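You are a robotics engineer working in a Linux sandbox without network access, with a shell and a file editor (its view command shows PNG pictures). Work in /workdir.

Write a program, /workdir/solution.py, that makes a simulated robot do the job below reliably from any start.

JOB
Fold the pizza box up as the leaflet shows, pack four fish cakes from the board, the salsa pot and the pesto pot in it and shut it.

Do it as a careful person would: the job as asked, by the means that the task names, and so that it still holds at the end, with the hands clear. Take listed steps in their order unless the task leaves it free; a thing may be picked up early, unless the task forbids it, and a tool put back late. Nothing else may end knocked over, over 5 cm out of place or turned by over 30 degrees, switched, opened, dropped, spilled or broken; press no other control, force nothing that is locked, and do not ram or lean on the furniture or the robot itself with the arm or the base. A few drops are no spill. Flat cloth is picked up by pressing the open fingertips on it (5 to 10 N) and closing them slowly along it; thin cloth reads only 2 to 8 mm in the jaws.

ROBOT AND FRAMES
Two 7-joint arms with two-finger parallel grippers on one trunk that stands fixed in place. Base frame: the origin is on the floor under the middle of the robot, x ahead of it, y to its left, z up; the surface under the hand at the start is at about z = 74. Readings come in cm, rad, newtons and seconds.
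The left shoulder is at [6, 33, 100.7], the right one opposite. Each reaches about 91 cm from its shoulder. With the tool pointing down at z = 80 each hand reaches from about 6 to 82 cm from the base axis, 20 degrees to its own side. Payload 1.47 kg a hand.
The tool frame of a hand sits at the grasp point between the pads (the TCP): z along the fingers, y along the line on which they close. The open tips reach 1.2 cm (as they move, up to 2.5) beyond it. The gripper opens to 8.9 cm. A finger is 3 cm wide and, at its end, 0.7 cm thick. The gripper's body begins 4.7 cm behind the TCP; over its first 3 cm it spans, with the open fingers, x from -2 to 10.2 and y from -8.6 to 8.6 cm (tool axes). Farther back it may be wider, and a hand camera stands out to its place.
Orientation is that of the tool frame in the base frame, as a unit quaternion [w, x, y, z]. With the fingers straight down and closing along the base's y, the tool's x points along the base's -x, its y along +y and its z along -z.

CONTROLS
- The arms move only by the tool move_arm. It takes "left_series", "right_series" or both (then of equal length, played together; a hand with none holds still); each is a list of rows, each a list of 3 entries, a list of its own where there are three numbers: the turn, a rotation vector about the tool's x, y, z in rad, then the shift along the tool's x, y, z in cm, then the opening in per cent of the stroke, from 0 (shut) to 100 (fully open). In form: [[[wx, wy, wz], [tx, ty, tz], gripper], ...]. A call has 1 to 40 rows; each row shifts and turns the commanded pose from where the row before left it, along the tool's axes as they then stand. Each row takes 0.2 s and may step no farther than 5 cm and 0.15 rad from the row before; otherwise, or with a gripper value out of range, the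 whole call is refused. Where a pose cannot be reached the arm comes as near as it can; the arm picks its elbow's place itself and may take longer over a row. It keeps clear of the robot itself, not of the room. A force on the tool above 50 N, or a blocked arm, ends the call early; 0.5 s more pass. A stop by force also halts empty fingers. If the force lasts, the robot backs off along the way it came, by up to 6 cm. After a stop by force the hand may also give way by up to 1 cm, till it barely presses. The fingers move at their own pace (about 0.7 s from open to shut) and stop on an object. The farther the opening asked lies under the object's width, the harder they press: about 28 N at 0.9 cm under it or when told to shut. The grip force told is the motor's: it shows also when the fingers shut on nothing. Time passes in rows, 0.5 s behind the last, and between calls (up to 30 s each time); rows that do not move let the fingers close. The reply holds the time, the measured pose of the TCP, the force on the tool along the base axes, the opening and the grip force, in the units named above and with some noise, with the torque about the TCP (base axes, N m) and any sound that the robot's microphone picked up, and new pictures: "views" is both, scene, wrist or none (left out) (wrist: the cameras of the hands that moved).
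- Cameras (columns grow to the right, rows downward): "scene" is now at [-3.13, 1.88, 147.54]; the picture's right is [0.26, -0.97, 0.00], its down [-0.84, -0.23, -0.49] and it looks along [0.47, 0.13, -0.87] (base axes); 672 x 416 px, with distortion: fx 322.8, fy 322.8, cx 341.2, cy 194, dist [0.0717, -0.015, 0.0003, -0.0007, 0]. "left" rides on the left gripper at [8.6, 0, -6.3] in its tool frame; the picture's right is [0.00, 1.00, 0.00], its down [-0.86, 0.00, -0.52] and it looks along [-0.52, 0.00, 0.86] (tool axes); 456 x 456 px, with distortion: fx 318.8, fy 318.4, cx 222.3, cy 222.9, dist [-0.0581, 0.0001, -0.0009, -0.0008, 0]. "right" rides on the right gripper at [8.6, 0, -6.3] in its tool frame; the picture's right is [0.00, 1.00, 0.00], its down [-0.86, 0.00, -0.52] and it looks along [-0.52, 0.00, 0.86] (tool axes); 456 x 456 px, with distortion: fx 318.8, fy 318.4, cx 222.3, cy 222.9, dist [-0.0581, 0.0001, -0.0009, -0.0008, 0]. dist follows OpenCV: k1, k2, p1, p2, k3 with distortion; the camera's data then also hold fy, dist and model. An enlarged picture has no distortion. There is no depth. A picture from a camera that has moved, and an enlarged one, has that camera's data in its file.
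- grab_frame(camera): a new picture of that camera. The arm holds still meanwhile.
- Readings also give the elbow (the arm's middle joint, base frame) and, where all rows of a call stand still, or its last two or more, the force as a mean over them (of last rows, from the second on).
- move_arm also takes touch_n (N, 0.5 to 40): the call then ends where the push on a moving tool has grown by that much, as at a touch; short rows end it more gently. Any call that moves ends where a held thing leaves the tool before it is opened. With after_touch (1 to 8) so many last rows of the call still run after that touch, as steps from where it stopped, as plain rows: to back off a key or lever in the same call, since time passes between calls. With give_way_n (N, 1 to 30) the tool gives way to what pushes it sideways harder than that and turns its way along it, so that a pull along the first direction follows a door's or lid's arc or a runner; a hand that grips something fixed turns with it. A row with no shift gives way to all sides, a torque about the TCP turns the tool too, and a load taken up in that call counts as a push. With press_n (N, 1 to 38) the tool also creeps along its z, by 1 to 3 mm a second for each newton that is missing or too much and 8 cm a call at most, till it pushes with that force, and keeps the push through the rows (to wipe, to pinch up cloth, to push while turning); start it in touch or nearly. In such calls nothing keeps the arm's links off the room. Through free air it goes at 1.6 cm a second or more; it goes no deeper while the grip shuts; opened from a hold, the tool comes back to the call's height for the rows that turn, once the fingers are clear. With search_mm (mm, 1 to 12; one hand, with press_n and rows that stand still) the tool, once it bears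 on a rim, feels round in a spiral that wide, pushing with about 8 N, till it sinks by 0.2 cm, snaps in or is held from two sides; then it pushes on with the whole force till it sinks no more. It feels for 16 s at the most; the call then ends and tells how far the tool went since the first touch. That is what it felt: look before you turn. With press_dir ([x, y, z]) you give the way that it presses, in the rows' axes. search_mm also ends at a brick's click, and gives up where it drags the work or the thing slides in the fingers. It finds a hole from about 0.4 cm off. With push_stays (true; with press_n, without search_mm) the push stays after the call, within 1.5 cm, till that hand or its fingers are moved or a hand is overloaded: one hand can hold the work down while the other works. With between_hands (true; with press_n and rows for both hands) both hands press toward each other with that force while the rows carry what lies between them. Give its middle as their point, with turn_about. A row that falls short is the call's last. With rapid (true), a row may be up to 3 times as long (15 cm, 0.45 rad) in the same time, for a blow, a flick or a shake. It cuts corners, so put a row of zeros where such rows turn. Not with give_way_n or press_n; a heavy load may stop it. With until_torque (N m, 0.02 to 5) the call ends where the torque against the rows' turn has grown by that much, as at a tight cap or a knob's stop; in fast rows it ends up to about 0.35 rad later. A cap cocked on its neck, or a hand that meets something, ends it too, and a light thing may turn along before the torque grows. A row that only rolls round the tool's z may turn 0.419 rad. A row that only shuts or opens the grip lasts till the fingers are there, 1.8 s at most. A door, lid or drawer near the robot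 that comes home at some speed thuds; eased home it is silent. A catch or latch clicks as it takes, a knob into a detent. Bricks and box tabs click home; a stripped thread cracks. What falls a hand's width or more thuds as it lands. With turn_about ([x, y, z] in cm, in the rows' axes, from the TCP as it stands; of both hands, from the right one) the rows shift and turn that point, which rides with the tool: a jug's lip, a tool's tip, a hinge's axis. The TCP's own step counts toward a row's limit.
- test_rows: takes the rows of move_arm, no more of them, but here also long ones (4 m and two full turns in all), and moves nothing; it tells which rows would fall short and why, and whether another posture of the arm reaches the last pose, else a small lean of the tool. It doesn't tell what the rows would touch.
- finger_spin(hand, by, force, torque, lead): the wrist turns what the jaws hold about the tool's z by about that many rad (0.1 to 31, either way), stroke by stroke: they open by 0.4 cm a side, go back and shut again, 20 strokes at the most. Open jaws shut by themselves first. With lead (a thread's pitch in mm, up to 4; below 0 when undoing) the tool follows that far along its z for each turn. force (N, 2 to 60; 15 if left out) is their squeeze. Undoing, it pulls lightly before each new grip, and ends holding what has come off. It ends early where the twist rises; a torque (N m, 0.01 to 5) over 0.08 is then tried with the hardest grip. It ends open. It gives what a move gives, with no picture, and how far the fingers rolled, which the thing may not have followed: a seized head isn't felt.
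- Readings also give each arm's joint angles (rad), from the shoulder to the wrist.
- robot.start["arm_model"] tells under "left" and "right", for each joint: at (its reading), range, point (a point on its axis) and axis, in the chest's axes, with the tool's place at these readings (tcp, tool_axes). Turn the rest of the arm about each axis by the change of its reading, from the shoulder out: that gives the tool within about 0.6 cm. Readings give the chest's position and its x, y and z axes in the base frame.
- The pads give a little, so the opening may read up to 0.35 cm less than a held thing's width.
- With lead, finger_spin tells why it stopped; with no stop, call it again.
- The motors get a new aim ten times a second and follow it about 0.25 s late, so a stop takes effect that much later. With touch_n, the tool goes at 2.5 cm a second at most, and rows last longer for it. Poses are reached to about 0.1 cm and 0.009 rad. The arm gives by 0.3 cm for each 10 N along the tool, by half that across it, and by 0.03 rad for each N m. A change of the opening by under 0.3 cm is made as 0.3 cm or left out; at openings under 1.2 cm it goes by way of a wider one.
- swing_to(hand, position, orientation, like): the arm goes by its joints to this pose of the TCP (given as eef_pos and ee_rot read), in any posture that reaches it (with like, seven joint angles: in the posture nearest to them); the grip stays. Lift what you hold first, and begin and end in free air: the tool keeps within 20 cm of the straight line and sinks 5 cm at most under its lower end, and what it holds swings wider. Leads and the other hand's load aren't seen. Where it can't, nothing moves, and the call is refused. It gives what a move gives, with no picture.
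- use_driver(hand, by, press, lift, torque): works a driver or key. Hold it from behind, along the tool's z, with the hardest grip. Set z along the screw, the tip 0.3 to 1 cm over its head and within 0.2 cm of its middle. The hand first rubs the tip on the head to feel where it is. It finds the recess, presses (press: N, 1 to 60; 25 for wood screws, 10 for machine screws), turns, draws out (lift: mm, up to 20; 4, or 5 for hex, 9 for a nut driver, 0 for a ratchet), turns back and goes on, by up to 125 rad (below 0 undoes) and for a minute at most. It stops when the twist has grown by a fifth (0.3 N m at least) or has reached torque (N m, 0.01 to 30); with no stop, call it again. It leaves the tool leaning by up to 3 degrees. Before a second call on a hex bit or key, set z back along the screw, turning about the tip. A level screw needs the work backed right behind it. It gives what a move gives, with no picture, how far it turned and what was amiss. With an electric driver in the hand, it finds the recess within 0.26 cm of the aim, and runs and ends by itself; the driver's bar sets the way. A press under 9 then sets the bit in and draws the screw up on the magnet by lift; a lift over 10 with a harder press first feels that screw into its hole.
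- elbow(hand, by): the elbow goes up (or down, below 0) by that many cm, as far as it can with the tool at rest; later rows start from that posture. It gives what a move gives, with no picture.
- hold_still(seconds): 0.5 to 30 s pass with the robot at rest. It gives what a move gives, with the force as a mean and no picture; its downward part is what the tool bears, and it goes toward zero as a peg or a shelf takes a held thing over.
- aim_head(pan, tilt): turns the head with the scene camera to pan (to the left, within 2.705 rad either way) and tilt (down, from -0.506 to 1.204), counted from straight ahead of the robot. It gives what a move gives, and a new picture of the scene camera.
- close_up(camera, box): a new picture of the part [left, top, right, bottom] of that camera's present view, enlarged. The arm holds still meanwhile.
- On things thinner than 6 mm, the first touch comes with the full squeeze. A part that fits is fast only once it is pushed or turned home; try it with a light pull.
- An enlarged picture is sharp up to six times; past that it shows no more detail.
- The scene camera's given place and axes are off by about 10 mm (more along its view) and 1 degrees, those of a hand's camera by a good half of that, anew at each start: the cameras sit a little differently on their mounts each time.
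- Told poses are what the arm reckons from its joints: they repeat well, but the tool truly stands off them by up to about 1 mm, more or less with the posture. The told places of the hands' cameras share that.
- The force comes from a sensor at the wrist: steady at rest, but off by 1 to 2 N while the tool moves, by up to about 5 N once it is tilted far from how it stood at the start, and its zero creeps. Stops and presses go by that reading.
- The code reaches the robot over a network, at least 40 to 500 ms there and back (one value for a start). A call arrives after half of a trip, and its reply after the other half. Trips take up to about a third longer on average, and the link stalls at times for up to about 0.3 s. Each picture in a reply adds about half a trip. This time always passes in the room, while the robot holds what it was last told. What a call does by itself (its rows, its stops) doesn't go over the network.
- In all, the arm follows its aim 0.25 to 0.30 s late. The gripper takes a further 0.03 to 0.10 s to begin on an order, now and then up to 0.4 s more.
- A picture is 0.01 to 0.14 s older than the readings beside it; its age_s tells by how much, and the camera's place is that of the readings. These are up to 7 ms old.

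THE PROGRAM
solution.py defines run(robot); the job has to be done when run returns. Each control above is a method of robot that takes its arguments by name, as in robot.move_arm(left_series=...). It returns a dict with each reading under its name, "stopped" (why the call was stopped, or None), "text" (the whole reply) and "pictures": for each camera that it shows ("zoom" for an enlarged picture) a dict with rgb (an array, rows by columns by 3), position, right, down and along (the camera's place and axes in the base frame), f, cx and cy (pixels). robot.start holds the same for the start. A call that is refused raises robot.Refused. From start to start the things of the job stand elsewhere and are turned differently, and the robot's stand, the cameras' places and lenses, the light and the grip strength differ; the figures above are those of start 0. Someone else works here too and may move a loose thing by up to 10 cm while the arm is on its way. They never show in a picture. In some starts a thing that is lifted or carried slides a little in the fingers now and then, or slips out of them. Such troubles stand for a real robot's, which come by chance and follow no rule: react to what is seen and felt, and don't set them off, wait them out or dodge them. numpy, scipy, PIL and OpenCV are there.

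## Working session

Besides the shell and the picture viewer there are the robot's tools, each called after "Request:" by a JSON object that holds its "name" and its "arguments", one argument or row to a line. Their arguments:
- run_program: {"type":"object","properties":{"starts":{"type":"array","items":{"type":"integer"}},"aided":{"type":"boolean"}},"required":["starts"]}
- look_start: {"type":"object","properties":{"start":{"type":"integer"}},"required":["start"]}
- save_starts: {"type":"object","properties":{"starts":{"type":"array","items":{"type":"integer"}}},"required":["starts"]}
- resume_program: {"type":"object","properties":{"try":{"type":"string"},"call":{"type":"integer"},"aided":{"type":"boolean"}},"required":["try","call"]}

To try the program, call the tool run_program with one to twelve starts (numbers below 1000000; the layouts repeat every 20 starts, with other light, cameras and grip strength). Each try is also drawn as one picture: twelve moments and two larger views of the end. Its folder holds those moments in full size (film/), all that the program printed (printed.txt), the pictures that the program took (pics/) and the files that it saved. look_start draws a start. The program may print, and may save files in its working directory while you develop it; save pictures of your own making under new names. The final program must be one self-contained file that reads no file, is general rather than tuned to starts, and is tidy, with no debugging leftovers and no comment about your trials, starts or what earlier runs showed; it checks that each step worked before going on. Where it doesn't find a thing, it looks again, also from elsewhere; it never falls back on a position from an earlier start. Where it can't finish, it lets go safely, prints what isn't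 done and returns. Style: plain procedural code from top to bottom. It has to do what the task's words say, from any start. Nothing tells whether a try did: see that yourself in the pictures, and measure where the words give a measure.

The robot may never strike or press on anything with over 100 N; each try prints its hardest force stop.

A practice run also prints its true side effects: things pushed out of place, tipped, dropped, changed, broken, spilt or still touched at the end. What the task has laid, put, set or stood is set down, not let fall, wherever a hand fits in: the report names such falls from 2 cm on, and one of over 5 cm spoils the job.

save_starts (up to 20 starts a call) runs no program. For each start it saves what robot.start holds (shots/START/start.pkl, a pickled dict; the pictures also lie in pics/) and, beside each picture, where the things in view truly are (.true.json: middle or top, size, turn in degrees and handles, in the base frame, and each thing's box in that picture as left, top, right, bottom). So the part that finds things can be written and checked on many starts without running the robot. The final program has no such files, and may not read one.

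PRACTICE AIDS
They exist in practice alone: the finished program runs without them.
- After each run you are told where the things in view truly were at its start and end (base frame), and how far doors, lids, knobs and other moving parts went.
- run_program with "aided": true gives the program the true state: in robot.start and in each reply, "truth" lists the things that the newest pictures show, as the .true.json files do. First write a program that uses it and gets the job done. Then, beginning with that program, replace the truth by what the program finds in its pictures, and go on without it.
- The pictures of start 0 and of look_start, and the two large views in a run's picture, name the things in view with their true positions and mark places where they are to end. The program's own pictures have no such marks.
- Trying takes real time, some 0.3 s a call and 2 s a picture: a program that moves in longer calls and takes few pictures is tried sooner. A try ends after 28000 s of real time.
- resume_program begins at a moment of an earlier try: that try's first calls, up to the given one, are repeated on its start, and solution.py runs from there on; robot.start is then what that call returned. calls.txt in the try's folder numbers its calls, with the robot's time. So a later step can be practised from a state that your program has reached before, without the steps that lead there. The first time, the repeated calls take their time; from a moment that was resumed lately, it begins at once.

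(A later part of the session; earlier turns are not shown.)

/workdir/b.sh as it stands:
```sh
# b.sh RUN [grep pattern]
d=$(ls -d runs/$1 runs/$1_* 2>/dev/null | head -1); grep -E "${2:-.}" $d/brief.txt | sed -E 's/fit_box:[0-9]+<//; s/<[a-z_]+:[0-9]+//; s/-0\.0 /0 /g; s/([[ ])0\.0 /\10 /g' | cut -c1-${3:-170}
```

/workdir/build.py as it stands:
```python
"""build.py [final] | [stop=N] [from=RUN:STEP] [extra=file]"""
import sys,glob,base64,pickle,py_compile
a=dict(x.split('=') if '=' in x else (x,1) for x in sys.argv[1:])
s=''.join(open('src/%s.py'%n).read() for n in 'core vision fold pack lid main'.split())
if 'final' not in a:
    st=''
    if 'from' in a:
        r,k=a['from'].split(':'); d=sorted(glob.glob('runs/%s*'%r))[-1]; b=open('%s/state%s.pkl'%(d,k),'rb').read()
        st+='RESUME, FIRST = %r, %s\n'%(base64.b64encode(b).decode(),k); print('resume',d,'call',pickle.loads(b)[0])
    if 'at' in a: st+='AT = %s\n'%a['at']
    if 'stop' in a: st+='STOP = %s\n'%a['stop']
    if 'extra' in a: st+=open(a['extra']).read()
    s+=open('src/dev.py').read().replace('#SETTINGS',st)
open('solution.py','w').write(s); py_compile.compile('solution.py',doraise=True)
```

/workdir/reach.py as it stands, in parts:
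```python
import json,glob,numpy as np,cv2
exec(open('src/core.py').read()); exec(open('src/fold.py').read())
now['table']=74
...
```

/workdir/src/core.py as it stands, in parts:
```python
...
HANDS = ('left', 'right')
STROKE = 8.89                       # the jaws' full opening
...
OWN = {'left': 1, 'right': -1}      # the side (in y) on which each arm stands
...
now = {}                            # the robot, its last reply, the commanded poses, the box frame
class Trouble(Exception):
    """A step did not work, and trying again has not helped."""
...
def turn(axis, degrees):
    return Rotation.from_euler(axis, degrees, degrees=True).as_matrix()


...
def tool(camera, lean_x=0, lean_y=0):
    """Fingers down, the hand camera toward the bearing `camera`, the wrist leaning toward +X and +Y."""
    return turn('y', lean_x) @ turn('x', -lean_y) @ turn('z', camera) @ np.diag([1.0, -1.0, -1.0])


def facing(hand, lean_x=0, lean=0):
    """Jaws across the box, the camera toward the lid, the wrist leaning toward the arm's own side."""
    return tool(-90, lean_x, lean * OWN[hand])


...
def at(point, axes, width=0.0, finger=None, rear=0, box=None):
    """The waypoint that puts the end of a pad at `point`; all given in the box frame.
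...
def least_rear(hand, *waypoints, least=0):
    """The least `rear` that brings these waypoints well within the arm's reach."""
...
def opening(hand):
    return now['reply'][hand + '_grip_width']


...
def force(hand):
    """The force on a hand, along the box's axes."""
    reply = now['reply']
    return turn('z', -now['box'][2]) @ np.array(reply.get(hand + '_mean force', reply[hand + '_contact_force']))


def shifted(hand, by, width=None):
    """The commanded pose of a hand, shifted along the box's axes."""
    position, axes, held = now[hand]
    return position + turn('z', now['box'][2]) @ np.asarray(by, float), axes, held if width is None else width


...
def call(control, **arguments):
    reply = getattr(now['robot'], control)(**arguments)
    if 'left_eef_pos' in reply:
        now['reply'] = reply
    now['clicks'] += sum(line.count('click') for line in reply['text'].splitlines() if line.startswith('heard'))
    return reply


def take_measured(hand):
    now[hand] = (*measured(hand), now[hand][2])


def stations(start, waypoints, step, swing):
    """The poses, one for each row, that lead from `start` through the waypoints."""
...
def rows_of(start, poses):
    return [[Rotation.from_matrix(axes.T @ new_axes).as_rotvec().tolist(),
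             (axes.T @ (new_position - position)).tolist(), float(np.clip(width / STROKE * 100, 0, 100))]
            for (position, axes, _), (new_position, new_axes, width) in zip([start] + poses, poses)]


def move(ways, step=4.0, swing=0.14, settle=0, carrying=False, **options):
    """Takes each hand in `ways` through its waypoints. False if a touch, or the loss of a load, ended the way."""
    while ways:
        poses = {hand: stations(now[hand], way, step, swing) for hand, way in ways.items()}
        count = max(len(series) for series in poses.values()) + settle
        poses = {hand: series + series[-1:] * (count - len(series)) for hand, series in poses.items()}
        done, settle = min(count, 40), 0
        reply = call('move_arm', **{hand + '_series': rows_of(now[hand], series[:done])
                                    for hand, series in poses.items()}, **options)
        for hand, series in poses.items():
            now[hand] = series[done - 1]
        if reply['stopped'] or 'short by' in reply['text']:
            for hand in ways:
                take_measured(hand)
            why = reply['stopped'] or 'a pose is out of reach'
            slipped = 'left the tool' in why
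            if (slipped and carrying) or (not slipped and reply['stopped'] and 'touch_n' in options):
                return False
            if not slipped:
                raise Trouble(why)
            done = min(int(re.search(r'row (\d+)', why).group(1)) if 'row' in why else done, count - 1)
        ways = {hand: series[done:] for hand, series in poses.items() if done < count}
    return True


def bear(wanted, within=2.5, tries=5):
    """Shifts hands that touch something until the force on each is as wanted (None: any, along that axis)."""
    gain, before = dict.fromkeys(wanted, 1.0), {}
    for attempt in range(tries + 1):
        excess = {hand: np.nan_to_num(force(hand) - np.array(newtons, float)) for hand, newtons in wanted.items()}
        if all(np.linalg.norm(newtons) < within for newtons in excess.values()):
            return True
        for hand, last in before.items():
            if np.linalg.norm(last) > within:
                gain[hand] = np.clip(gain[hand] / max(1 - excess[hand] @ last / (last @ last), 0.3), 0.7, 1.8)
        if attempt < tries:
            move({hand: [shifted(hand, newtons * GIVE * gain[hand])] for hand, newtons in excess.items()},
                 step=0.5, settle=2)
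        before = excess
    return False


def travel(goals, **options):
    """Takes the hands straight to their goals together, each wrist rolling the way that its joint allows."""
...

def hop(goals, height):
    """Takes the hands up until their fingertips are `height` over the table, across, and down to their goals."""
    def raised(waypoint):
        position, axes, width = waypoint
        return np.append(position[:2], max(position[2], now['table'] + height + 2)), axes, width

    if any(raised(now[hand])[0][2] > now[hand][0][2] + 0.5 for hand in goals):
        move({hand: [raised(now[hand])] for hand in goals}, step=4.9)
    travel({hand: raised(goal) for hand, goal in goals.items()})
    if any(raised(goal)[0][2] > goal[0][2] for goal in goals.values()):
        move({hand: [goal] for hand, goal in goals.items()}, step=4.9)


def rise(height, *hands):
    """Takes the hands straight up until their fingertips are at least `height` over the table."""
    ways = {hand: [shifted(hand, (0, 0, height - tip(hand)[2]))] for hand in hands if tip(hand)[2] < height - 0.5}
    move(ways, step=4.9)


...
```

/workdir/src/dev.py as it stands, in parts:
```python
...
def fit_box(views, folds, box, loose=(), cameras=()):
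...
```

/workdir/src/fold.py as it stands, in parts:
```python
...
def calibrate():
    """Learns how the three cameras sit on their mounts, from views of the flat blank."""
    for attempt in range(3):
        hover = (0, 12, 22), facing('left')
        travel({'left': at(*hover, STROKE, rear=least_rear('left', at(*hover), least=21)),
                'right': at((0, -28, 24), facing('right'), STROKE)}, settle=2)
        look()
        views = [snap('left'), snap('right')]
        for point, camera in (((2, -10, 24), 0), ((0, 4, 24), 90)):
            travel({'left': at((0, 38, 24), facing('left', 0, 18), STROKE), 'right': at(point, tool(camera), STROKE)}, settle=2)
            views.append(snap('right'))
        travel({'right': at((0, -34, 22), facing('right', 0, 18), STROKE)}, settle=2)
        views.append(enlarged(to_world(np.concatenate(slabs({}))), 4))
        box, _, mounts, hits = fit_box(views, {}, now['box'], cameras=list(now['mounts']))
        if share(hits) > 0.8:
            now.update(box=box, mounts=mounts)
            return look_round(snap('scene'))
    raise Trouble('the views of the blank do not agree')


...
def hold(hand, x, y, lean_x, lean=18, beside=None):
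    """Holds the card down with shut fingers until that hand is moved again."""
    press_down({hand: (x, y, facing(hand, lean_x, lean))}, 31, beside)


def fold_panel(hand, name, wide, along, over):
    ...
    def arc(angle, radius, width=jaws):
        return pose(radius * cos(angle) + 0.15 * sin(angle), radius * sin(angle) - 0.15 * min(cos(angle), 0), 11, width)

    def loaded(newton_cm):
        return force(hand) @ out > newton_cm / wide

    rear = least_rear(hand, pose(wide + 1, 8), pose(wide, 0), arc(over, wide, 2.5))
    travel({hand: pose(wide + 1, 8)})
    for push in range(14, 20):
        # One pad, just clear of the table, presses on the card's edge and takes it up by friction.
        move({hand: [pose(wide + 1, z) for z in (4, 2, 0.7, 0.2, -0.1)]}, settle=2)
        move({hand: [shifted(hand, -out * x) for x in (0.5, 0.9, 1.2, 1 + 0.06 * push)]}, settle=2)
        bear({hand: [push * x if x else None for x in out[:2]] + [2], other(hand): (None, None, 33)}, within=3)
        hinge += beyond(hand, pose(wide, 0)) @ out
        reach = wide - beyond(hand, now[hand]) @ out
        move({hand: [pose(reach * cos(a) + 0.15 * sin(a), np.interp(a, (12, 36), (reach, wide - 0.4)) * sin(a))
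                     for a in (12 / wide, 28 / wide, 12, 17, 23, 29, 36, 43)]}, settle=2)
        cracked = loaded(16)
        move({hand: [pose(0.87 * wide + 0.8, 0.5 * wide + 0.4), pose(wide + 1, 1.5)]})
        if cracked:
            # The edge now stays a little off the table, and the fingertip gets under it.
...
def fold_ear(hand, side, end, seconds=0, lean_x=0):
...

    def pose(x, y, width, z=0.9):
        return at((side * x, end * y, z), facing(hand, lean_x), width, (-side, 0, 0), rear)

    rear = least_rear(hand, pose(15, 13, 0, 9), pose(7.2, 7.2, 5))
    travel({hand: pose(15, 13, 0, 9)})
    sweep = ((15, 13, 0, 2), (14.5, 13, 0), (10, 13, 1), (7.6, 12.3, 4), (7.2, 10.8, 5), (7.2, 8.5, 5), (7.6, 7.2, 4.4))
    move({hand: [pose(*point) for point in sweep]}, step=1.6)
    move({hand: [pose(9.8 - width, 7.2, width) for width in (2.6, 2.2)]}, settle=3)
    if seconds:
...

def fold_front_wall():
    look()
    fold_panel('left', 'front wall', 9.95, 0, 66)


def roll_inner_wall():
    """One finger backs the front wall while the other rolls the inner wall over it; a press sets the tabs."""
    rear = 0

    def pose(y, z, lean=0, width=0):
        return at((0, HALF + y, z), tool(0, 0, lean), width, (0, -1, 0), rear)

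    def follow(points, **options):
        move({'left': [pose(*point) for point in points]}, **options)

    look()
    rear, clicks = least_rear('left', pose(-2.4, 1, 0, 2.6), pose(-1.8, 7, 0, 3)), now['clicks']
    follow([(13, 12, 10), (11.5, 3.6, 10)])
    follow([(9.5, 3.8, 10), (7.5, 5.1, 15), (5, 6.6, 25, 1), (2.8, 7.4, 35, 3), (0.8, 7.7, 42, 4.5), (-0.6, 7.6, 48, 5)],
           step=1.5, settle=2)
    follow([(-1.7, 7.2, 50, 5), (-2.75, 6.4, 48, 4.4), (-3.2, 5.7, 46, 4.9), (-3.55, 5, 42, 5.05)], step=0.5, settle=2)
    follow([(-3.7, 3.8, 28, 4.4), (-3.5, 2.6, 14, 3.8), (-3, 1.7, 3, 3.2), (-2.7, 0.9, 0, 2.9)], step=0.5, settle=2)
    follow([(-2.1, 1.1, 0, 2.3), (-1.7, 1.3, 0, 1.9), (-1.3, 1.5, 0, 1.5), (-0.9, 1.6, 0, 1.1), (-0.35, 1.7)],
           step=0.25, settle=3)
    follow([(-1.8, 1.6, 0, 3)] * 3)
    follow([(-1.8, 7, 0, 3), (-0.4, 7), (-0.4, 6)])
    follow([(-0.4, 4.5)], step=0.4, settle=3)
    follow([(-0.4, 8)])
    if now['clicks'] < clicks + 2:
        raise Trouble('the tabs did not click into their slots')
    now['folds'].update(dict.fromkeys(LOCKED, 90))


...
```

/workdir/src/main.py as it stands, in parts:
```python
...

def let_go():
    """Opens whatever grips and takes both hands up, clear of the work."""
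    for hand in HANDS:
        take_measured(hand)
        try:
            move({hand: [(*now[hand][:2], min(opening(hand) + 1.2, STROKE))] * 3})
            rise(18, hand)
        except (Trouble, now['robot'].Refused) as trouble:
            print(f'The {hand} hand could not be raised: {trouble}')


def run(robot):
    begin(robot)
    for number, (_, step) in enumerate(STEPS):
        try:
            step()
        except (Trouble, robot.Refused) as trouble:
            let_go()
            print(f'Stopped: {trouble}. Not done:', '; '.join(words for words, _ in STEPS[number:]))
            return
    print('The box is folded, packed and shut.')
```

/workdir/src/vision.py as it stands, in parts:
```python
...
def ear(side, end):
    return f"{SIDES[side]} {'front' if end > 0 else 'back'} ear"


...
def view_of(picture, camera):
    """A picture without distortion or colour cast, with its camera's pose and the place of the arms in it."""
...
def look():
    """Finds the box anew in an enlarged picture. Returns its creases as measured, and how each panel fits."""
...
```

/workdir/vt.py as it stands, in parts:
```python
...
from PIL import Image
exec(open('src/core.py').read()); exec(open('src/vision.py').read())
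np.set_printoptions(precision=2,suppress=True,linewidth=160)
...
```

```bash
cd /workdir && python3 - <<'E'
import re
t=open('runs/065_start2/log.txt').read(); B=re.split(r'^# ',t,flags=re.M)
print(B[13][:900]); print(B[20][:600])
E
ls runs/065_start2/pics | head -40 | tr '\n' ' '; cat runs/065_start2/calls.txt | sed -n 10,16p | cut -c1-150; cat runs/065_start2/pics/*_right.json | tail -1 | cut -c1-600
```

```text
13 grab_frame {'camera': 'left'} {}
taken

20 close_up {'camera': 'scene', 'box': [301, 122, 563, 247]} {}
2.62 times; it has an f, cx and cy of its own

000_left.json 000_left.png 000_right.json 000_right.png 000_scene.json 000_scene.png 003_scene.json 003_scene.png 005_zoom.json 005_zoom.png 010_zoom.json 010_zoom.png 015_zoom.json 015_zoom.png 016_left.json 016_left.png 017_right.json 017_right.png 020_right.json 020_right.png 022_right.json 022_right.png 025_zoom.json 025_zoom.png 026_scene.json 026_scene.png 028_zoom.json 028_zoom.png 034_zoom.json 034_zoom.png 068_zoom.json 068_zoom.png 10 23.9 s move_arm
11 25.8 s move_arm
12 26.0 s close_up
13 26.4 s grab_frame
14 26.7 s grab_frame
15 30.2 s move_arm
16 30.4 s grab_frame
{"position": [37.2, -6.5, 106.56], "right": [-0.0013, 1.0, 0.002], "down": [0.8551, 0.0001, 0.5184], "along": [0.5184, 0.0024, -0.8551], "f": 318.8, "cx": 222.3, "cy": 222.9, "fy": 318.4, "dist": [-0.0581, 0.0001, -0.0009, -0.0008, 0], "model": "radial", "age_s": 0.04}{"position": [47.03, -50.73, 105.64], "right": [-1.0, 0.0008, 0.001], "down": [0.0012, 0.8526, 0.5225], "along": [-0.0004, 0.5225, -0.8526], "f": 318.8, "cx": 222.3, "cy": 222.9, "fy": 318.4, "dist": [-0.0581, 0.0001, -0.0009, -0.0008, 0], "model": "radial", "age_s": 0.044}{"position": [59.0, -24.14, 105.64], "right": [-0.0122, -
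```

```bash
cd /workdir && cat > off.py <<'E'
"""offline helpers: views of a recorded run"""
import json, glob, pickle, re, numpy as np
from PIL import Image
exec(''.join(open('src/%s.py'%n).read() for n in 'core vision fold pack lid'.split()))
def rundir(run): return (glob.glob('runs/'+run)+glob.glob('runs/%s_*'%run))[0]
def load_state(run,k):
    d=rundir(run); n,st,A=pickle.load(open('%s/state%d.pkl'%(d,k),'rb')); now.update(st); return d
def shots(run):
    """call number -> (file, readings)"""
    d=rundir(run); files=[f for f in sorted(glob.glob(d+'/pics/*.png')) if not f.split('/')[-1].startswith('000')]
    out={}; rd={}
    for b in re.split(r'^# ',open(d+'/log.txt').read(),flags=re.M)[1:]:
        n,c=b.split()[:2]
        for k,v in re.findall(r'^((?:left|right)_[a-z_ ]+): (\[[^\]]*\]|[-\d.]+)',b,flags=re.M): rd[k]=eval(v)
        if c in('grab_frame','close_up','aim_head'): out[int(n)]=(files.pop(0),dict(rd))
    return out
def load(shot):
    f,now['reply']=shot
    j=json.load(open(f[:-4]+'.json')); j['rgb']=np.array(Image.open(f).convert('RGB'))
    cam=f[:-4].split('_')[-1]
    return view_of(j,'scene' if cam=='zoom' else cam)
def true_box(run,n):
    l=[l for l in open(rundir(run)+'/brief.txt') if l.startswith('   fit %d '%n)][-1]
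    b,e=[np.array(x.split(),float) for x in re.findall(r'\[([^\]]*)\]',l)[:2]]
    return np.append(b[:2]+turn('z',b[2])[:2,:2]@e[:2],b[2]+e[2])
E
cat > t1.py <<'E'
exec(open('off.py').read())
import inspect
for run in ('056','065_start1','065_start2','065_start4','065_start14'):
    d=load_state(run,1); S=shots(run)
    n=int([l for l in open(d+'/brief.txt') if 'fit' in l and 'calibrate' in l.split()[2]][-1].split()[1]); T=true_box(run,n)
    ks=[k for k in S if n-7<=k<=n]; V=[load(S[k]) for k in ks]
    def err(b): return np.round([*(T-b)],2)
    print(run,ks,'orig',err(now['box']),{k:v.round(2) for k,v in now['mounts'].items()})
    for i in range(2):
        b,_,m,h=fit_box(V,{},now['box'],cameras=list(now['mounts'])); now.update(box=b,mounts=m); print('  again',err(b))
    print('  single',[(v['camera'],err(fit_box([v],{},b)[0])) for v in V])
E
python3 t1.py 2>&1 | sed 's/array//g'
```

```text
056 [12, 13, 15, 17, 19] orig [ 0.   -0.06  0.08] {'left': ([ 0.25,  0.15,  0.33, -0.01, -0.26,  0.24]), 'right': ([ 0.26, -0.09, -0.54, -0.35,  0.03,  0.32]), 'scene': ([ 0.36,  0.24, -0.38, -0.33, -0.32, -0.28])}
  again [ 0.   -0.05  0.09]
  again [-0.   -0.05  0.09]
  single [('left', ([-0.  , -0.05,  0.09])), ('right', ([-0.  , -0.05,  0.09])), ('right', ([ 0.02, -0.06,  0.03])), ('right', ([-0.  , -0.06,  0.11])), ('scene', ([-0.  , -0.05,  0.09]))]
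065_start1 [13, 14, 16, 18, 20] orig [ 2.84 -1.93  5.07] {'left': ([ 0.24, -0.24, -0.33,  0.12,  0.7 , -0.34]), 'right': ([-1.46,  0.44, -0.22, -0.53, -0.14, -0.28]), 'scene': ([ 2.14,  0.2 , -1.11,  0.18,  0.28,  0.2 ])}
  again [ 0.16 -0.31 -0.15]
  again [ 0.17 -0.31 -0.17]
  single [('left', ([ 0.17, -0.31, -0.17])), ('right', ([ 0.16, -0.29, -0.17])), ('right', ([ 0.19, -0.35, -0.17])), ('right', ([ 0.17, -0.34, -0.22])), ('scene', ([ 0.17, -0.32, -0.17]))]
065_start2 [13, 14, 16, 18, 20] orig [-0.01 -0.16 -0.9 ] {'left': ([-0.36, -0.43,  0.56,  0.19, -0.45, -0.72]), 'right': ([ 0.31,  0.07, -0.71, -0.06, -0.34, -0.6 ]), 'scene': ([ 0.58, -0.56, -0.86,  0.16, -0.1 , -0.26])}
  again [-0.01 -0.16 -0.91]
  again [-0.01 -0.16 -0.91]
  single [('left', ([-0.01, -0.16, -0.91])), ('right', ([-0.01, -0.15, -0.91])), ('right', ([ 0.03, -0.18, -0.95])), ('right', ([-0.02, -0.2 , -0.9 ])), ('scene', ([-0.01, -0.16, -0.91]))]
065_start4 [12, 13, 15, 17, 19] orig [-0.05 -0.2  -0.32] {'left': ([-0.05,  0.46,  0.62,  0.11, -0.26,  0.62]), 'right': ([ 0.53, -0.13, -0.76,  0.07, -0.5 ,  0.81]), 'scene': ([-0.1 , -0.2 , -0.93,  0.64,  0.26,  0.73])}
  again [-0.05 -0.21 -0.33]
  again [-0.05 -0.21 -0.33]
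  single [('left', ([-0.05, -0.21, -0.33])), ('right', ([-0.05, -0.2 , -0.33])), ('right', ([-0.03, -0.21, -0.36])), ('right', ([-0.05, -0.22, -0.32])), ('scene', ([-0.05, -0.21, -0.33]))]
065_start14 [13, 14, 16, 18, 20] orig [-0.14 -0.06 -3.79] {'left': ([-0.15, -0.03, -0.74,  0.2 ,  0.3 ,  0.11]), 'right': ([ 0.85,  0.64, -2.05, -0.2 ,  0.03,  0.22]), 'scene': ([ 0.56,  0.8 , -0.68, -0.32,  0.04,  0.21])}
  again [ 0.04 -0.16  0.18]
  again [ 0.04 -0.16  0.19]
  single [('left', ([ 0.04, -0.16,  0.19])), ('right', ([ 0.04, -0.17,  0.2 ])), ('right', ([ 0.02, -0.16,  0.21])), ('right', ([ 0.04, -0.15,  0.19])), ('scene', ([ 0.04, -0.16,  0.19]))]
```

```bash
cd /workdir && python3 - <<'E'
s=open('src/core.py').read()
a=s.index("def move("); b=s.index("def bear(")
s=s[:a]+'''def move(ways, step=4.0, swing=0.14, settle=0, carrying=False, **options):
    """Takes each hand in `ways` through its waypoints. False if a touch, or the loss of a load, ended the way."""
    while ways:
        poses = {hand: stations(now[hand], way, step, swing) for hand, way in ways.items()}
        count = max(len(series) for series in poses.values()) + settle
        poses = {hand: series + series[-1:] * (count - len(series)) for hand, series in poses.items()}
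        done, settle = min(count, 40), 0
        reply = call('move_arm', **{hand + '_series': rows_of(now[hand], series[:done])
                                    for hand, series in poses.items()}, **options)
        for hand, series in poses.items():
            now[hand] = series[done - 1]
        if reply['stopped'] or 'short by' in reply['text']:
            still = {hand: now[hand] for hand in HANDS if hand not in ways}
            for hand in HANDS if reply['stopped'] else ways:
                take_measured(hand)
            why = reply['stopped'] or 'a pose is out of reach'
            slipped = 'left the tool' in why
            if not slipped and not (reply['stopped'] and 'touch_n' in options):
                raise Trouble(why)
            # A stop also takes the push out of a hand that stood still.
            move({hand: [pose] for hand, pose in still.items() if np.linalg.norm(pose[0] - now[hand][0]) > 0.3}, step=0.5, settle=1)
            if carrying or not slipped:
                return False
            done = min(int(re.search(r'row (\\d+)', why).group(1)) if 'row' in why else done, count - 1)
        ways = {hand: series[done:] for hand, series in poses.items() if done < count}
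    return True


'''+s[b:]
a=s.index("def hop("); b=s.index("def rise(")
s=s[:a]+s[b:]
open('src/core.py','w').write(s)

s=open('src/fold.py').read()
s=s.replace("for point, camera in (((2, -10, 24), 0), ((0, 4, 24), 90)):","for point, camera in (((0, 7, 24), -90), ((2, -10, 24), 0), ((0, 0, 24), 90)):")
s=s.replace("""    for push in range(14, 20):
""","""    stroke = 1.85
    for push in range(14, 21):
""")
s=s.replace("""        move({hand: [shifted(hand, -out * x) for x in (0.5, 0.9, 1.2, 1 + 0.06 * push)]}, settle=2)
""","""        bear({hand: (None, None, 4.5)}, within=1.8)
        move({hand: [shifted(hand, -out * x) for x in (0.5, 0.9, 1.2, stroke)]}, settle=2)
        if force(hand) @ out < 3.5:
            move({hand: [pose(wide + 1, 1.5)]})
            stroke += 0.25
            continue
""")
s=s.replace("""    def pose(x, y, width, z=0.9):
        return at((side * x, end * y, z), facing(hand, lean_x), width, (-side, 0, 0), rear)

    rear = least_rear(hand, pose(15, 13, 0, 9), pose(7.2, 7.2, 5))
    travel({hand: pose(15, 13, 0, 9)})
    sweep = ((15, 13, 0, 2), (14.5, 13, 0), (10, 13, 1), (7.6, 12.3, 4), (7.2, 10.8, 5), (7.2, 8.5, 5), (7.6, 7.2, 4.4))
    move({hand: [pose(*point) for point in sweep]}, step=1.6)
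""","""    def outer(x, z=0.7):
        return at((side * x, end * 13, z), facing(hand, side * 10), 5.5, (side, 0, 0), rear)

    def pose(x, y, width, z=2.0):
        return at((side * x, end * y, z), facing(hand, lean_x), width, (-side, 0, 0), rear)

    rear = least_rear(hand, outer(13, 8), outer(13), pose(12, 13, 0), pose(7.2, 7.2, 5))
    travel({hand: outer(13, 8)})
    move({hand: [outer(13, 1.5), outer(12.5), outer(11)]}, settle=1)
    # The first push is made at the ear's foot: higher up, it would lean the wall in and jam the ear on the card below.
    for attempt in range(3):
        if move({hand: [outer(7)]}, step=0.5, touch_n=7):
            break
        move({hand: [outer(11), outer(15), outer(18 + attempt, 2), outer(11)]}, step=1.5, settle=1)
    else:
        raise Trouble(f'the {ear(side, end)} is jammed')
    move({hand: [outer(9), outer(9, 6.5), pose(12, 13, 0, 6.5)]})
    sweep = ((12, 13, 0), (10, 13, 1), (7.6, 12.3, 4), (7.2, 10.8, 5), (7.2, 8.5, 5), (7.6, 7.2, 4.4))
    move({hand: [pose(*point) for point in sweep]}, step=1.6)
""")
s=s.replace("""def fold_front_wall():
    look()
""","""def fold_front_wall():
    rise(9, 'right')
    hold('right', 0, -2, 0, 24, beside=((0, 18, 10), tool(0)))
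""")
s=s.replace("""    follow([(-2.1, 1.1, 0, 2.3), (-1.7, 1.3, 0, 1.9), (-1.3, 1.5, 0, 1.5), (-0.9, 1.6, 0, 1.1), (-0.35, 1.7)],
           step=0.25, settle=3)
""","""    for attempt in range(4):
        # The jaws rise as they shut, so that the tabs slide over the floor.
        follow([(-2.1, 1.1, 0, 2.3), (-1.7, 1.3, 0, 1.9), (-1.3, 1.5, 0, 1.5), (-0.9, 1.6, 0, 1.1), (-0.35, 1.7)],
               step=0.25, settle=3)
        if opening('left') < 1.15:
            break
        follow([(-1.5, 1.7, 0, 2.1), (-2, 1.4, 0, 2.4), (-2.2, 0.9, 0, 2.5)], step=0.4, settle=1)
""")
open('src/fold.py','w').write(s)

s=open('src/main.py').read()
a=s.index("def let_go("); b=s.index("def run(")
s=s[:a]+'''def let_go():
    """Opens whatever grips and takes both hands up and apart, clear of the work."""
    try:
        for hand in HANDS:
            take_measured(hand)
        move({hand: [(*now[hand][:2], min(opening(hand) + 1.2, STROKE))] * 3 for hand in HANDS})
        move({hand: [shifted(hand, (0, 0, 6)), shifted(hand, (0, 10 * OWN[hand], 16))] for hand in HANDS}, step=2)
    except (Trouble, now['robot'].Refused) as trouble:
        print(f'The hands could not be raised: {trouble}')


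'''+s[b:]
open('src/main.py','w').write(s)
E
python3 build.py
```

```text
(no output)
```

Request:
{"name": "run_program", "arguments": {
  "starts": [1,2,4],
  "aided": true
}}

```text
start 1: the program ran to its end; ended at 256 s after 141 calls; force stops 0; side effects: none; picture: runs/067_start1/film.png
truly, at the start (base frame, cm): pizza box middle [47.9, -19.7, 74.1], turned -159.0 degrees; fish cake middle [48.1, 16.7, 76.2], turned -106.0 degrees; pizza box inside top [47.9, -19.9, 74.3], turned -159.0 degrees; fish cake middle [36.8, 12.7, 76.2], turned -156.0 degrees; fish cake middle [40.6, 20.4, 76.2], turned -56.0 degrees; fish cake middle [44.3, 9.0, 76.2], turned 154.0 degrees; salsa pot middle [52.1, 24.8, 76.5], turned -26.0 degrees; pesto pot middle [44.5, 28.5, 76.5], turned -6.0 degrees; pizza box front wall middle [43.6, -8.4, 74.1], turned to -0.0 degrees (shut 90.0, open 0.0); pizza box wall top middle [42.7, -5.9, 74.1], turned to -0.0 degrees (shut 90.0, open 0.0); pizza box inner wall middle [41.7, -3.4, 74.1], turned to 0.0 degrees (shut 90.0, open 0.0); pizza box right front ear middle [32.3, -12.5, 74.1], turned to -0.0 degrees (shut 90.0, open 0.0); pizza box left front ear middle [54.8, -4.0, 74.1], turned to -0.0 degrees (shut 90.0, open 0.0); pizza box right side middle [36.6, -24.0, 74.1], turned to 0.0 degrees (shut 90.0, open 0.0); pizza box left side middle [59.2, -15.5, 74.1], turned to 0.0 degrees (shut 90.0, open 0.0); board middle [44.4, 18.7, 74.6], turned -26.0 degrees
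truly, at the end (base frame, cm): pizza box middle [38.0, -20.6, 74.1], turned -179.0 degrees; fish cake middle [48.1, 16.7, 76.2], turned -106.0 degrees; pizza box inside top [38.0, -20.8, 74.3], turned -179.0 degrees; fish cake middle [36.8, 12.7, 76.2], turned -156.0 degrees; fish cake middle [40.6, 20.4, 76.2], turned -56.0 degrees; fish cake middle [44.3, 9.0, 76.2], turned 154.0 degrees; salsa pot middle [52.1, 24.8, 76.5], turned -26.0 degrees; pesto pot middle [44.5, 28.5, 76.5], turned -6.0 degrees; pizza box back wall middle [38.3, -32.7, 74.1], turned to 0.0 degrees (shut 90.0, open 0.0); pizza box right back ear middle [28.1, -32.9, 76.5], turned to -6.2 degrees (shut 90.0, open 0.0); pizza box left back ear middle [48.6, -32.4, 76.5], turned to -12.7 degrees (shut 90.0, open 0.0); pizza box lid middle [38.5, -44.3, 74.1], turned to -0.0 degrees (shut 90.0, open 0.0); pizza box right side middle [28.1, -20.9, 76.6], turned to 84.7 degrees (shut 90.0, open 0.0); pizza box left side middle [47.8, -20.4, 76.6], turned to 87.0 degrees (shut 90.0, open 0.0); pizza box inner wall middle [37.8, -10.3, 79.3], turned to 63.8 degrees (shut 90.0, open 0.0); pizza box wall top middle [37.7, -8.0, 78.2], turned to 47.3 degrees (shut 90.0, open 0.0)
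truly, parts that move: pizza box front wall turns from 90 (shut) to 0 (open) degrees: -0 at the start, -0 to 91.7 on the way, 51.2 at the end; pizza box wall top turns from 90 (shut) to 0 (open) degrees: -0 at the start, -0 to 92.6 on the way, 47.3 at the end; pizza box inner wall turns from 90 (shut) to 0 (open) degrees: 0 at the start, -1.6 to 110 on the way, 63.8 at the end; pizza box right front ear turns from 90 (shut) to 0 (open) degrees: -0 at the start, -19.7 to 151.2 on the way, 83.1 at the end; pizza box left front ear turns from 90 (shut) to 0 (open) degrees: -0 at the start, -30.5 to 150.5 on the way, 84.9 at the end; pizza box right side turns from 90 (shut) to 0 (open) degrees: 0 at the start, 0 to 143.2 on the way, 84.7 at the end; pizza box left side turns from 90 (shut) to 0 (open) degrees: 0 at the start, 0 to 147.4 on the way, 87 at the end; pizza box right lid wing turns from 90 (shut) to 0 (open) degrees: 0 at the start, 0 to 0.1 on the way, 0.1 at the end
FAILED at 138 roll_inner_wall box[0.06 -0.10 0.02] fw=90 iw=109 lbe=-13 lfe=90 ls=88 rbe=-6 rfe=90 rs=88 wt=70
Stopped: the tabs did not click into their slots. Not done: roll the inner wall into its slots; fold the back ears in; fold the back wall up; fold the wings and the flap in; pack the box; shut the box
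t256 141 fw=51 iw=64 lbe=-13 lfe=85 ls=87 rbe=-6 rfe=83 rs=85 wt=47

start 2: the program ran to its end; ended at 635 s after 309 calls; force stops 0; side effects: none; picture: runs/067_start2/film.png
truly, at the start (base frame, cm): pizza box middle [55.9, -12.5, 74.1], turned 175.0 degrees; fish cake middle [54.3, 30.0, 76.2], turned -49.0 degrees; pizza box inside top [55.8, -12.7, 74.3], turned 175.0 degrees; fish cake middle [58.6, 22.7, 76.2], turned -149.0 degrees; fish cake middle [51.4, 18.4, 76.2], turned -99.0 degrees; fish cake middle [47.0, 25.8, 76.2], turned 1.0 degrees; salsa pot middle [49.7, 37.8, 76.5], turned 31.0 degrees; pesto pot middle [42.4, 33.5, 76.5], turned 51.0 degrees; pizza box right side middle [43.8, -11.4, 74.1], turned to 0.0 degrees (shut 90.0, open 0.0); pizza box right front ear middle [45.0, 0.8, 74.1], turned to -0.0 degrees (shut 90.0, open 0.0); pizza box front wall middle [57.0, -0.5, 74.1], turned to -0.0 degrees (shut 90.0, open 0.0); pizza box wall top middle [57.2, 2.2, 74.1], turned to -0.0 degrees (shut 90.0, open 0.0); pizza box inner wall middle [57.5, 4.9, 74.1], turned to 0.0 degrees (shut 90.0, open 0.0); pizza box right back ear middle [42.8, -23.4, 74.1], turned to 0.0 degrees (shut 90.0, open 0.0); pizza box back wall middle [54.7, -24.5, 74.1], turned to -0.0 degrees (shut 90.0, open 0.0); board middle [50.5, 28.1, 74.6], turned 31.0 degrees
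truly, at the end (base frame, cm): pizza box middle [46.1, -5.6, 74.1], turned -179.0 degrees; salsa pot middle [42.2, -0.4, 75.6], turned 30.0 degrees; pizza box wall top middle [46.0, 3.8, 79.0], turned to 81.2 degrees (shut 90.0, open 0.0); pizza box front wall middle [46.0, 4.1, 76.6], turned to 89.5 degrees (shut 90.0, open 0.0); pizza box inner wall middle [46.0, 3.4, 76.7], turned to 97.9 degrees (shut 90.0, open 0.0); pizza box lid flap middle [46.0, 3.0, 76.8], turned to 86.6 degrees (shut 90.0, open 0.0); pizza box back wall middle [46.2, -15.3, 76.6], turned to 87.4 degrees (shut 90.0, open 0.0); pizza box left back ear middle [53.1, -14.8, 76.5], turned to 89.4 degrees (shut 90.0, open 0.0); board middle [50.5, 28.1, 74.6], turned 31.0 degrees; pizza box lid middle [46.1, -6.3, 78.9], turned to 93.1 degrees (shut 90.0, open 0.0); pizza box right lid wing middle [37.0, -6.1, 77.0], turned to 95.2 degrees (shut 90.0, open 0.0); pizza box left lid wing middle [55.3, -5.9, 77.0], turned to 89.8 degrees (shut 90.0, open 0.0); pizza box right side middle [36.4, -5.7, 76.6], turned to 90.8 degrees (shut 90.0, open 0.0); pizza box left side middle [55.7, -5.5, 76.6], turned to 90.4 degrees (shut 90.0, open 0.0); box leaflet middle [88.3, -22.0, 87.3], turned -88.0 degrees
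truly, parts that move: pizza box right side turns from 90 (shut) to 0 (open) degrees: 0 at the start, 0 to 143.8 on the way, 90.8 at the end; pizza box right front ear turns from 90 (shut) to 0 (open) degrees: -0 at the start, -21.3 to 152.5 on the way, 89.6 at the end; pizza box front wall turns from 90 (shut) to 0 (open) degrees: -0 at the start, -0 to 90.9 on the way, 89.5 at the end; pizza box wall top turns from 90 (shut) to 0 (open) degrees: -0 at the start, -0 to 97.7 on the way, 81.2 at the end; pizza box inner wall turns from 90 (shut) to 0 (open) degrees: 0 at the start, -1.5 to 108.9 on the way, 97.9 at the end; pizza box right back ear turns from 90 (shut) to 0 (open) degrees: 0 at the start, -21.3 to 159.4 on the way, 89.5 at the end; pizza box back wall turns from 90 (shut) to 0 (open) degrees: -0 at the start, -0 to 90.5 on the way, 87.4 at the end; pizza box lid flap turns from 90 (shut) to 0 (open) degrees: 0 at the start, 0 to 106.5 on the way, 86.6 at the end
  ! 124 roll_inner_wall:831 stopped in row 10 (left hand): the held thing left the tool; the commanded pose is now the measured one
  ! 250 pack_item:920<pack:948 stopped in row 5 (left hand): the held thing left the tool; the commanded pose is now the measured one
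The box is folded, packed and shut.
t635 309 bw=87 fw=90 iw=98 l=93 lbe=89 lf=87 lfe=90 llw=90 ls=90 rbe=90 rfe=90 rlw=96 rs=91 wt=81

start 4: the program ran to its end; ended at 311 s after 143 calls; force stops 0; side effects: none; picture: runs/067_start4/film.png
truly, at the start (base frame, cm): pizza box middle [50.4, -31.0, 74.1], turned -177.0 degrees; fish cake middle [55.0, 1.9, 76.2], turned -167.0 degrees; pizza box inside top [50.4, -31.2, 74.3], turned -177.0 degrees; fish cake middle [61.7, -3.2, 76.2], turned 143.0 degrees; fish cake middle [60.2, 8.7, 76.2], turned -67.0 degrees; fish cake middle [66.9, 3.6, 76.2], turned -117.0 degrees; salsa pot middle [72.4, 10.8, 76.5], turned -37.0 degrees; pesto pot middle [65.7, 15.8, 76.5], turned -17.0 degrees; pizza box back wall middle [51.0, -43.1, 74.1], turned to -0.0 degrees (shut 90.0, open 0.0); pizza box right side middle [38.3, -31.7, 74.1], turned to 0.0 degrees (shut 90.0, open 0.0); pizza box left side middle [62.4, -30.3, 74.1], turned to 0.0 degrees (shut 90.0, open 0.0); pizza box front wall middle [49.7, -18.9, 74.1], turned to -0.0 degrees (shut 90.0, open 0.0); pizza box right back ear middle [39.0, -43.7, 74.1], turned to 0.0 degrees (shut 90.0, open 0.0); pizza box wall top middle [49.6, -16.2, 74.1], turned to -0.0 degrees (shut 90.0, open 0.0); pizza box left back ear middle [63.1, -42.4, 74.1], turned to 0.0 degrees (shut 90.0, open 0.0); pizza box right front ear middle [37.7, -19.4, 74.1], turned to -0.0 degrees (shut 90.0, open 0.0)
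truly, at the end (base frame, cm): pizza box middle [51.7, -31.4, 74.2], turned -179.0 degrees; fish cake middle [55.0, 1.9, 76.2], turned -167.0 degrees; pizza box inside top [51.7, -31.6, 74.3], turned -179.0 degrees; fish cake middle [61.7, -3.2, 76.2], turned 143.0 degrees; fish cake middle [60.2, 8.7, 76.2], turned -67.0 degrees; fish cake middle [66.9, 3.6, 76.2], turned -117.0 degrees; salsa pot middle [72.4, 10.8, 76.5], turned -37.0 degrees; pesto pot middle [65.7, 15.8, 76.5], turned -17.0 degrees; pizza box back wall middle [51.9, -43.5, 74.1], turned to -0.0 degrees (shut 90.0, open 0.0); pizza box right back ear middle [41.8, -43.6, 76.5], turned to -4.2 degrees (shut 90.0, open 0.0); pizza box left back ear middle [62.3, -43.2, 76.5], turned to -14.4 degrees (shut 90.0, open 0.0); pizza box lid middle [52.0, -55.0, 74.1], turned to 0.0 degrees (shut 90.0, open 0.0); pizza box inner wall middle [51.6, -19.7, 80.8], turned to 5.7 degrees (shut 90.0, open 0.0); pizza box right side middle [41.8, -31.5, 76.6], turned to 84.2 degrees (shut 90.0, open 0.0); pizza box left side middle [61.5, -31.3, 76.6], turned to 87.4 degrees (shut 90.0, open 0.0); pizza box right lid wing middle [41.0, -55.5, 74.2], turned to 0.0 degrees (shut 90.0, open 0.0)
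truly, parts that move: pizza box back wall turns from 90 (shut) to 0 (open) degrees: -0 at the start, -0 to 0.1 on the way, -0 at the end; pizza box right side turns from 90 (shut) to 0 (open) degrees: 0 at the start, 0 to 142.3 on the way, 84.2 at the end; pizza box left side turns from 90 (shut) to 0 (open) degrees: 0 at the start, 0 to 148.3 on the way, 87.4 at the end; pizza box front wall turns from 90 (shut) to 0 (open) degrees: -0 at the start, -0 to 92.2 on the way, 51.9 at the end; pizza box right back ear turns from 90 (shut) to 0 (open) degrees: 0 at the start, -17.1 to 0 on the way, -4.2 at the end; pizza box wall top turns from 90 (shut) to 0 (open) degrees: -0 at the start, -0 to 95.1 on the way, 53.1 at the end; pizza box left back ear turns from 90 (shut) to 0 (open) degrees: 0 at the start, -34.3 to 0 on the way, -14.4 at the end; pizza box right front ear turns from 90 (shut) to 0 (open) degrees: -0 at the start, -17.1 to 152.3 on the way, 83.8 at the end
  ! 135 roll_inner_wall:839 stopped in row 3 (left hand): the held thing left the tool; the commanded pose is now the measured one
FAILED at 140 roll_inner_wall box[0.17 -0.19 0.15] fw=58 iw=6 lbe=-14 lfe=86 ls=87 rbe=-4 rfe=84 rs=84 wt=57
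Stopped: the tabs did not click into their slots. Not done: roll the inner wall into its slots; fold the back ears in; fold the back wall up; fold the wings and the flap in; pack the box; shut the box
t311 143 fw=52 iw=6 lbe=-14 lfe=85 ls=87 rbe=-4 rfe=84 rs=84 wt=53
```

```bash
cd /workdir && echo --1; sh b.sh 067_start1 . 170 | grep -A14 'step 4' | grep -v fit; echo --2;  sh b.sh 067_start2 . 170 | grep -A13 'step 4'| grep -v fit; echo --4; sh b.sh 067_start4 . 170 | grep -A14 'step 4'| grep -v fit; sh b.sh '067_start1' 'calibrate.*share' 110;  sh b.sh '067_start2' 'calibrate.*share' 110;  sh b.sh '067_start4' 'calibrate.*share' 110; sh b.sh 067_start2 . 230 | grep -B3 -A8 '! 250'
```

```text
--1
== step 4 roll_inner_wall call 128
130 t230 roll_inner_wall:827 L[0.1 21.1 3.3] F[-0.5 -0.4 0.1] w0.0 g22.7 
131 t233 roll_inner_wall:828 L[0.2 10.8 5.5] F[-0.7 1.5 1.2] w5.0 g0.4 fw=85 iw=5 lfe=89 ls=84 rfe=89 rs=83 wt=23
132 t237 roll_inner_wall:830 L[0.2 7.8 3.9] F[-3.2 3.6 14.2] w5.3 g5.6 fw=92 iw=22 lfe=106 rfe=104 wt=62
133 t240 roll_inner_wall:831 L[0.1 8.2 0.8] F[-0.3 -1.7 3.2] w2.8 g1.4 fw=89 iw=64 lfe=90 ls=89 rfe=90 rs=89 wt=93
134 t242 roll_inner_wall:834 L[0 9.2 0.9] F[2.0 -5.9 -6.5] w0.9 g27.2 iw=110 wt=70
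135 t244 roll_inner_wall:839 L[0.2 9.4 1.3] F[-0.1 -0.2 -0.2] w3.0 g0.1 
136 t246 roll_inner_wall:840 L[0.1 9.3 5.8] F[0 -0.2 0.2] w0.0 g20.8 
137 t248 roll_inner_wall:841 L[0.1 9.2 5.2] F[-8.1 6.1 19.0] w0.0 g21.1 fw=90
138 t249 roll_inner_wall:842 L[0.2 9.3 7.7] F[0 -0.1 0.0] w0.0 g20.8 
FAILED at 138 roll_inner_wall box[0.06 -0.10 0.02] fw=90 iw=109 lbe=-13 lfe=90 ls=88 rbe=-6 rfe=90 rs=88 wt=70
Traceback (most recent call last):
  File "solution.py", line 1202, in wrapped
    try: step()
--2
== step 4 roll_inner_wall call 119
121 t227 roll_inner_wall:827 L[0 21.0 3.4] F[0 -0.4 0.4] w0.0 g22.4 
122 t230 roll_inner_wall:828 L[0.1 10.6 5.6] F[-0.8 0.5 2.6] w5.0 g1.3 fw=83 iw=5 lfe=89 rfe=88 rs=84 wt=32
123 t234 roll_inner_wall:830 L[0.1 7.8 3.6] F[-2.7 2.4 8.7] w5.1 g2.8 fw=91 iw=14 lfe=98 rfe=99 rs=87 wt=75
124 t237 roll_inner_wall:831 L[0.2 8.2 1.1] F[-0.2 0.9 8.3] w2.9 g2.5 iw=54 lfe=92 ls=91 rfe=92 rs=90 wt=98
  ! 124 roll_inner_wall:831 stopped in row 10 (left hand): the held thing left the tool; the commanded pose is now the measured one
125 t238 roll_inner_wall:831 R[0.1 -2.1 0.8] F[-4.2 -3.7 38.5] w0.0 g22.3 lfe=90 rfe=90
126 t239 roll_inner_wall:831 L[0.2 8.2 1.1] F[1.9 -2.6 3.2] w2.8 g1.4 
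127 t242 roll_inner_wall:834 L[0 9.3 1.3] F[3.3 -3.8 -6.5] w0.9 g23.9 iw=109 wt=71
128 t245 roll_inner_wall:839 L[0.1 9.4 1.6] F[-0.1 -0.5 0.4] w3.0 g0.1 iw=102 wt=77
129 t247 roll_inner_wall:840 L[0.1 9.3 6.0] F[-0.2 -0.4 0.6] w0.0 g21.0 
130 t249 roll_inner_wall:841 L[0.1 9.2 5.1] F[-3.7 1.4 11.7] w0.0 g22.0 iw=98 rs=89 wt=81
  ! 130 roll_inner_wall:841 heard: click, click
--4
== step 4 roll_inner_wall call 121
123 t246 roll_inner_wall:827 L[-0.1 21.2 3.7] F[-0.3 0.1 0.4] w0.0 g21.6 
124 t249 roll_inner_wall:828 L[-0.1 11.0 5.7] F[-0.6 1.7 0.8] w5.0 g0.1 fw=87 iw=4 lfe=89 ls=82 rfe=89 wt=21
125 t252 roll_inner_wall:830 L[0 7.9 4.3] F[-2.0 2.6 12.1] w5.3 g4.9 fw=92 iw=12 lfe=109 rfe=110 wt=66
126 t255 roll_inner_wall:831 L[0.2 8.7 1.9] F[-0.3 4.8 14.9] w3.4 g10.4 fw=90 iw=9 lfe=90 ls=89 rfe=93 rs=88 wt=82
127 t264 roll_inner_wall:834 L[-0.1 9.3 1.7] F[2.0 -1.1 2.3] w3.3 g12.4 fw=84 iw=13 rfe=89 wt=88
128 t266 roll_inner_wall:838 L[0 8.8 1.7] F[-3.2 6.6 12.2] w3.3 g13.5 fw=91 iw=9 lfe=96 rfe=96 wt=85
129 t274 roll_inner_wall:834 L[0 9.3 1.7] F[-1.8 0.3 2.0] w3.3 g12.7 fw=84 iw=12 lfe=89 rfe=89 wt=89
130 t276 roll_inner_wall:838 L[0 8.8 1.7] F[-7.0 8.0 12.9] w3.3 g13.3 fw=91 iw=9 lfe=93 rfe=95 wt=85
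131 t283 roll_inner_wall:834 L[0 9.3 1.7] F[1.3 -0.6 1.5] w3.3 g12.6 fw=84 iw=12 lfe=89 rfe=89 wt=89
132 t285 roll_inner_wall:838 L[0 8.8 1.7] F[-5.3 8.4 13.6] w3.3 g11.5 fw=91 iw=9 lfe=93 rfe=95 wt=84
133 t293 roll_inner_wall:834 L[0 9.3 1.7] F[-2.6 0.6 1.3] w3.3 g11.7 fw=85 iw=12 lfe=89 rfe=89 wt=89
134 t296 roll_inner_wall:838 L[0.2 8.7 1.7] F[-4.6 5.6 10.2] w3.3 g12.4 fw=91 iw=9 lfe=93 rfe=95 wt=84
135 t297 roll_inner_wall:839 L[0.2 9.3 2.1] F[-1.4 0.4 4.2] w3.4 g3.1 fw=83 lfe=89 rfe=89
   fit 25 calibrate:679 [40.7 -21.3 5.3] share 1.00/853 box[0.09 -0.24 -0.32] 
   fit 22 calibrate:679 [49.2 -14.5 -1.4] share 1.00/896 box[-0.09 -0.19 -0.56] 
   fit 22 calibrate:679 [52.7 -31.8 1.4] share 0.99/846 box[-0.00 -0.20 -0.45] 
   items 248 f[12.8 28.3] a19.8 e[0.09 0.08]
249 t494 pack_item:919 L[12.9 28.4 2.1] F[-0.1 -0.6 0.9] w6.6 g0.0 
250 t496 pack_item:920 L[12.9 28.4 2.1] F[0 -0.7 0.6] w4.5 g0.9 
  ! 250 pack_item:920 stopped in row 5 (left hand): the held thing left the tool; the commanded pose is now the measured one
251 t497 pack_item:920 L[12.9 28.4 2.1] F[-0.4 -0.8 2.6] w4.5 g1.5 
252 t506 pack_item:929 L[-3.8 -5.6 1.1] F[0.1 -0.9 2.9] w4.5 g1.9 
253 t507 pack_item:932 L[-3.8 -5.6 1.0] F[-0.1 -0.9 1.2] w5.6 g0.1 
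254 t508 pack_item:933 L[-3.9 -5.6 6.7] F[-0.2 -0.7 0.8] w5.6 g0.2 
255 t511 look_down:887 L[1.0 36.4 6.9] F[-0.3 -0.4 1.0] w6.6 g0.0 
   items 256 f[1.3 31.5] a19.6 e[0.10 0.07]
257 t513 pack_item:919 L[1.1 31.5 1.8] F[-0.2 -0.9 0.9] w6.6 g0.1 
258 t515 pack_item:920 L[1.1 31.6 1.9] F[-0.2 -0.7 0.4] w4.4 g3.2 
```

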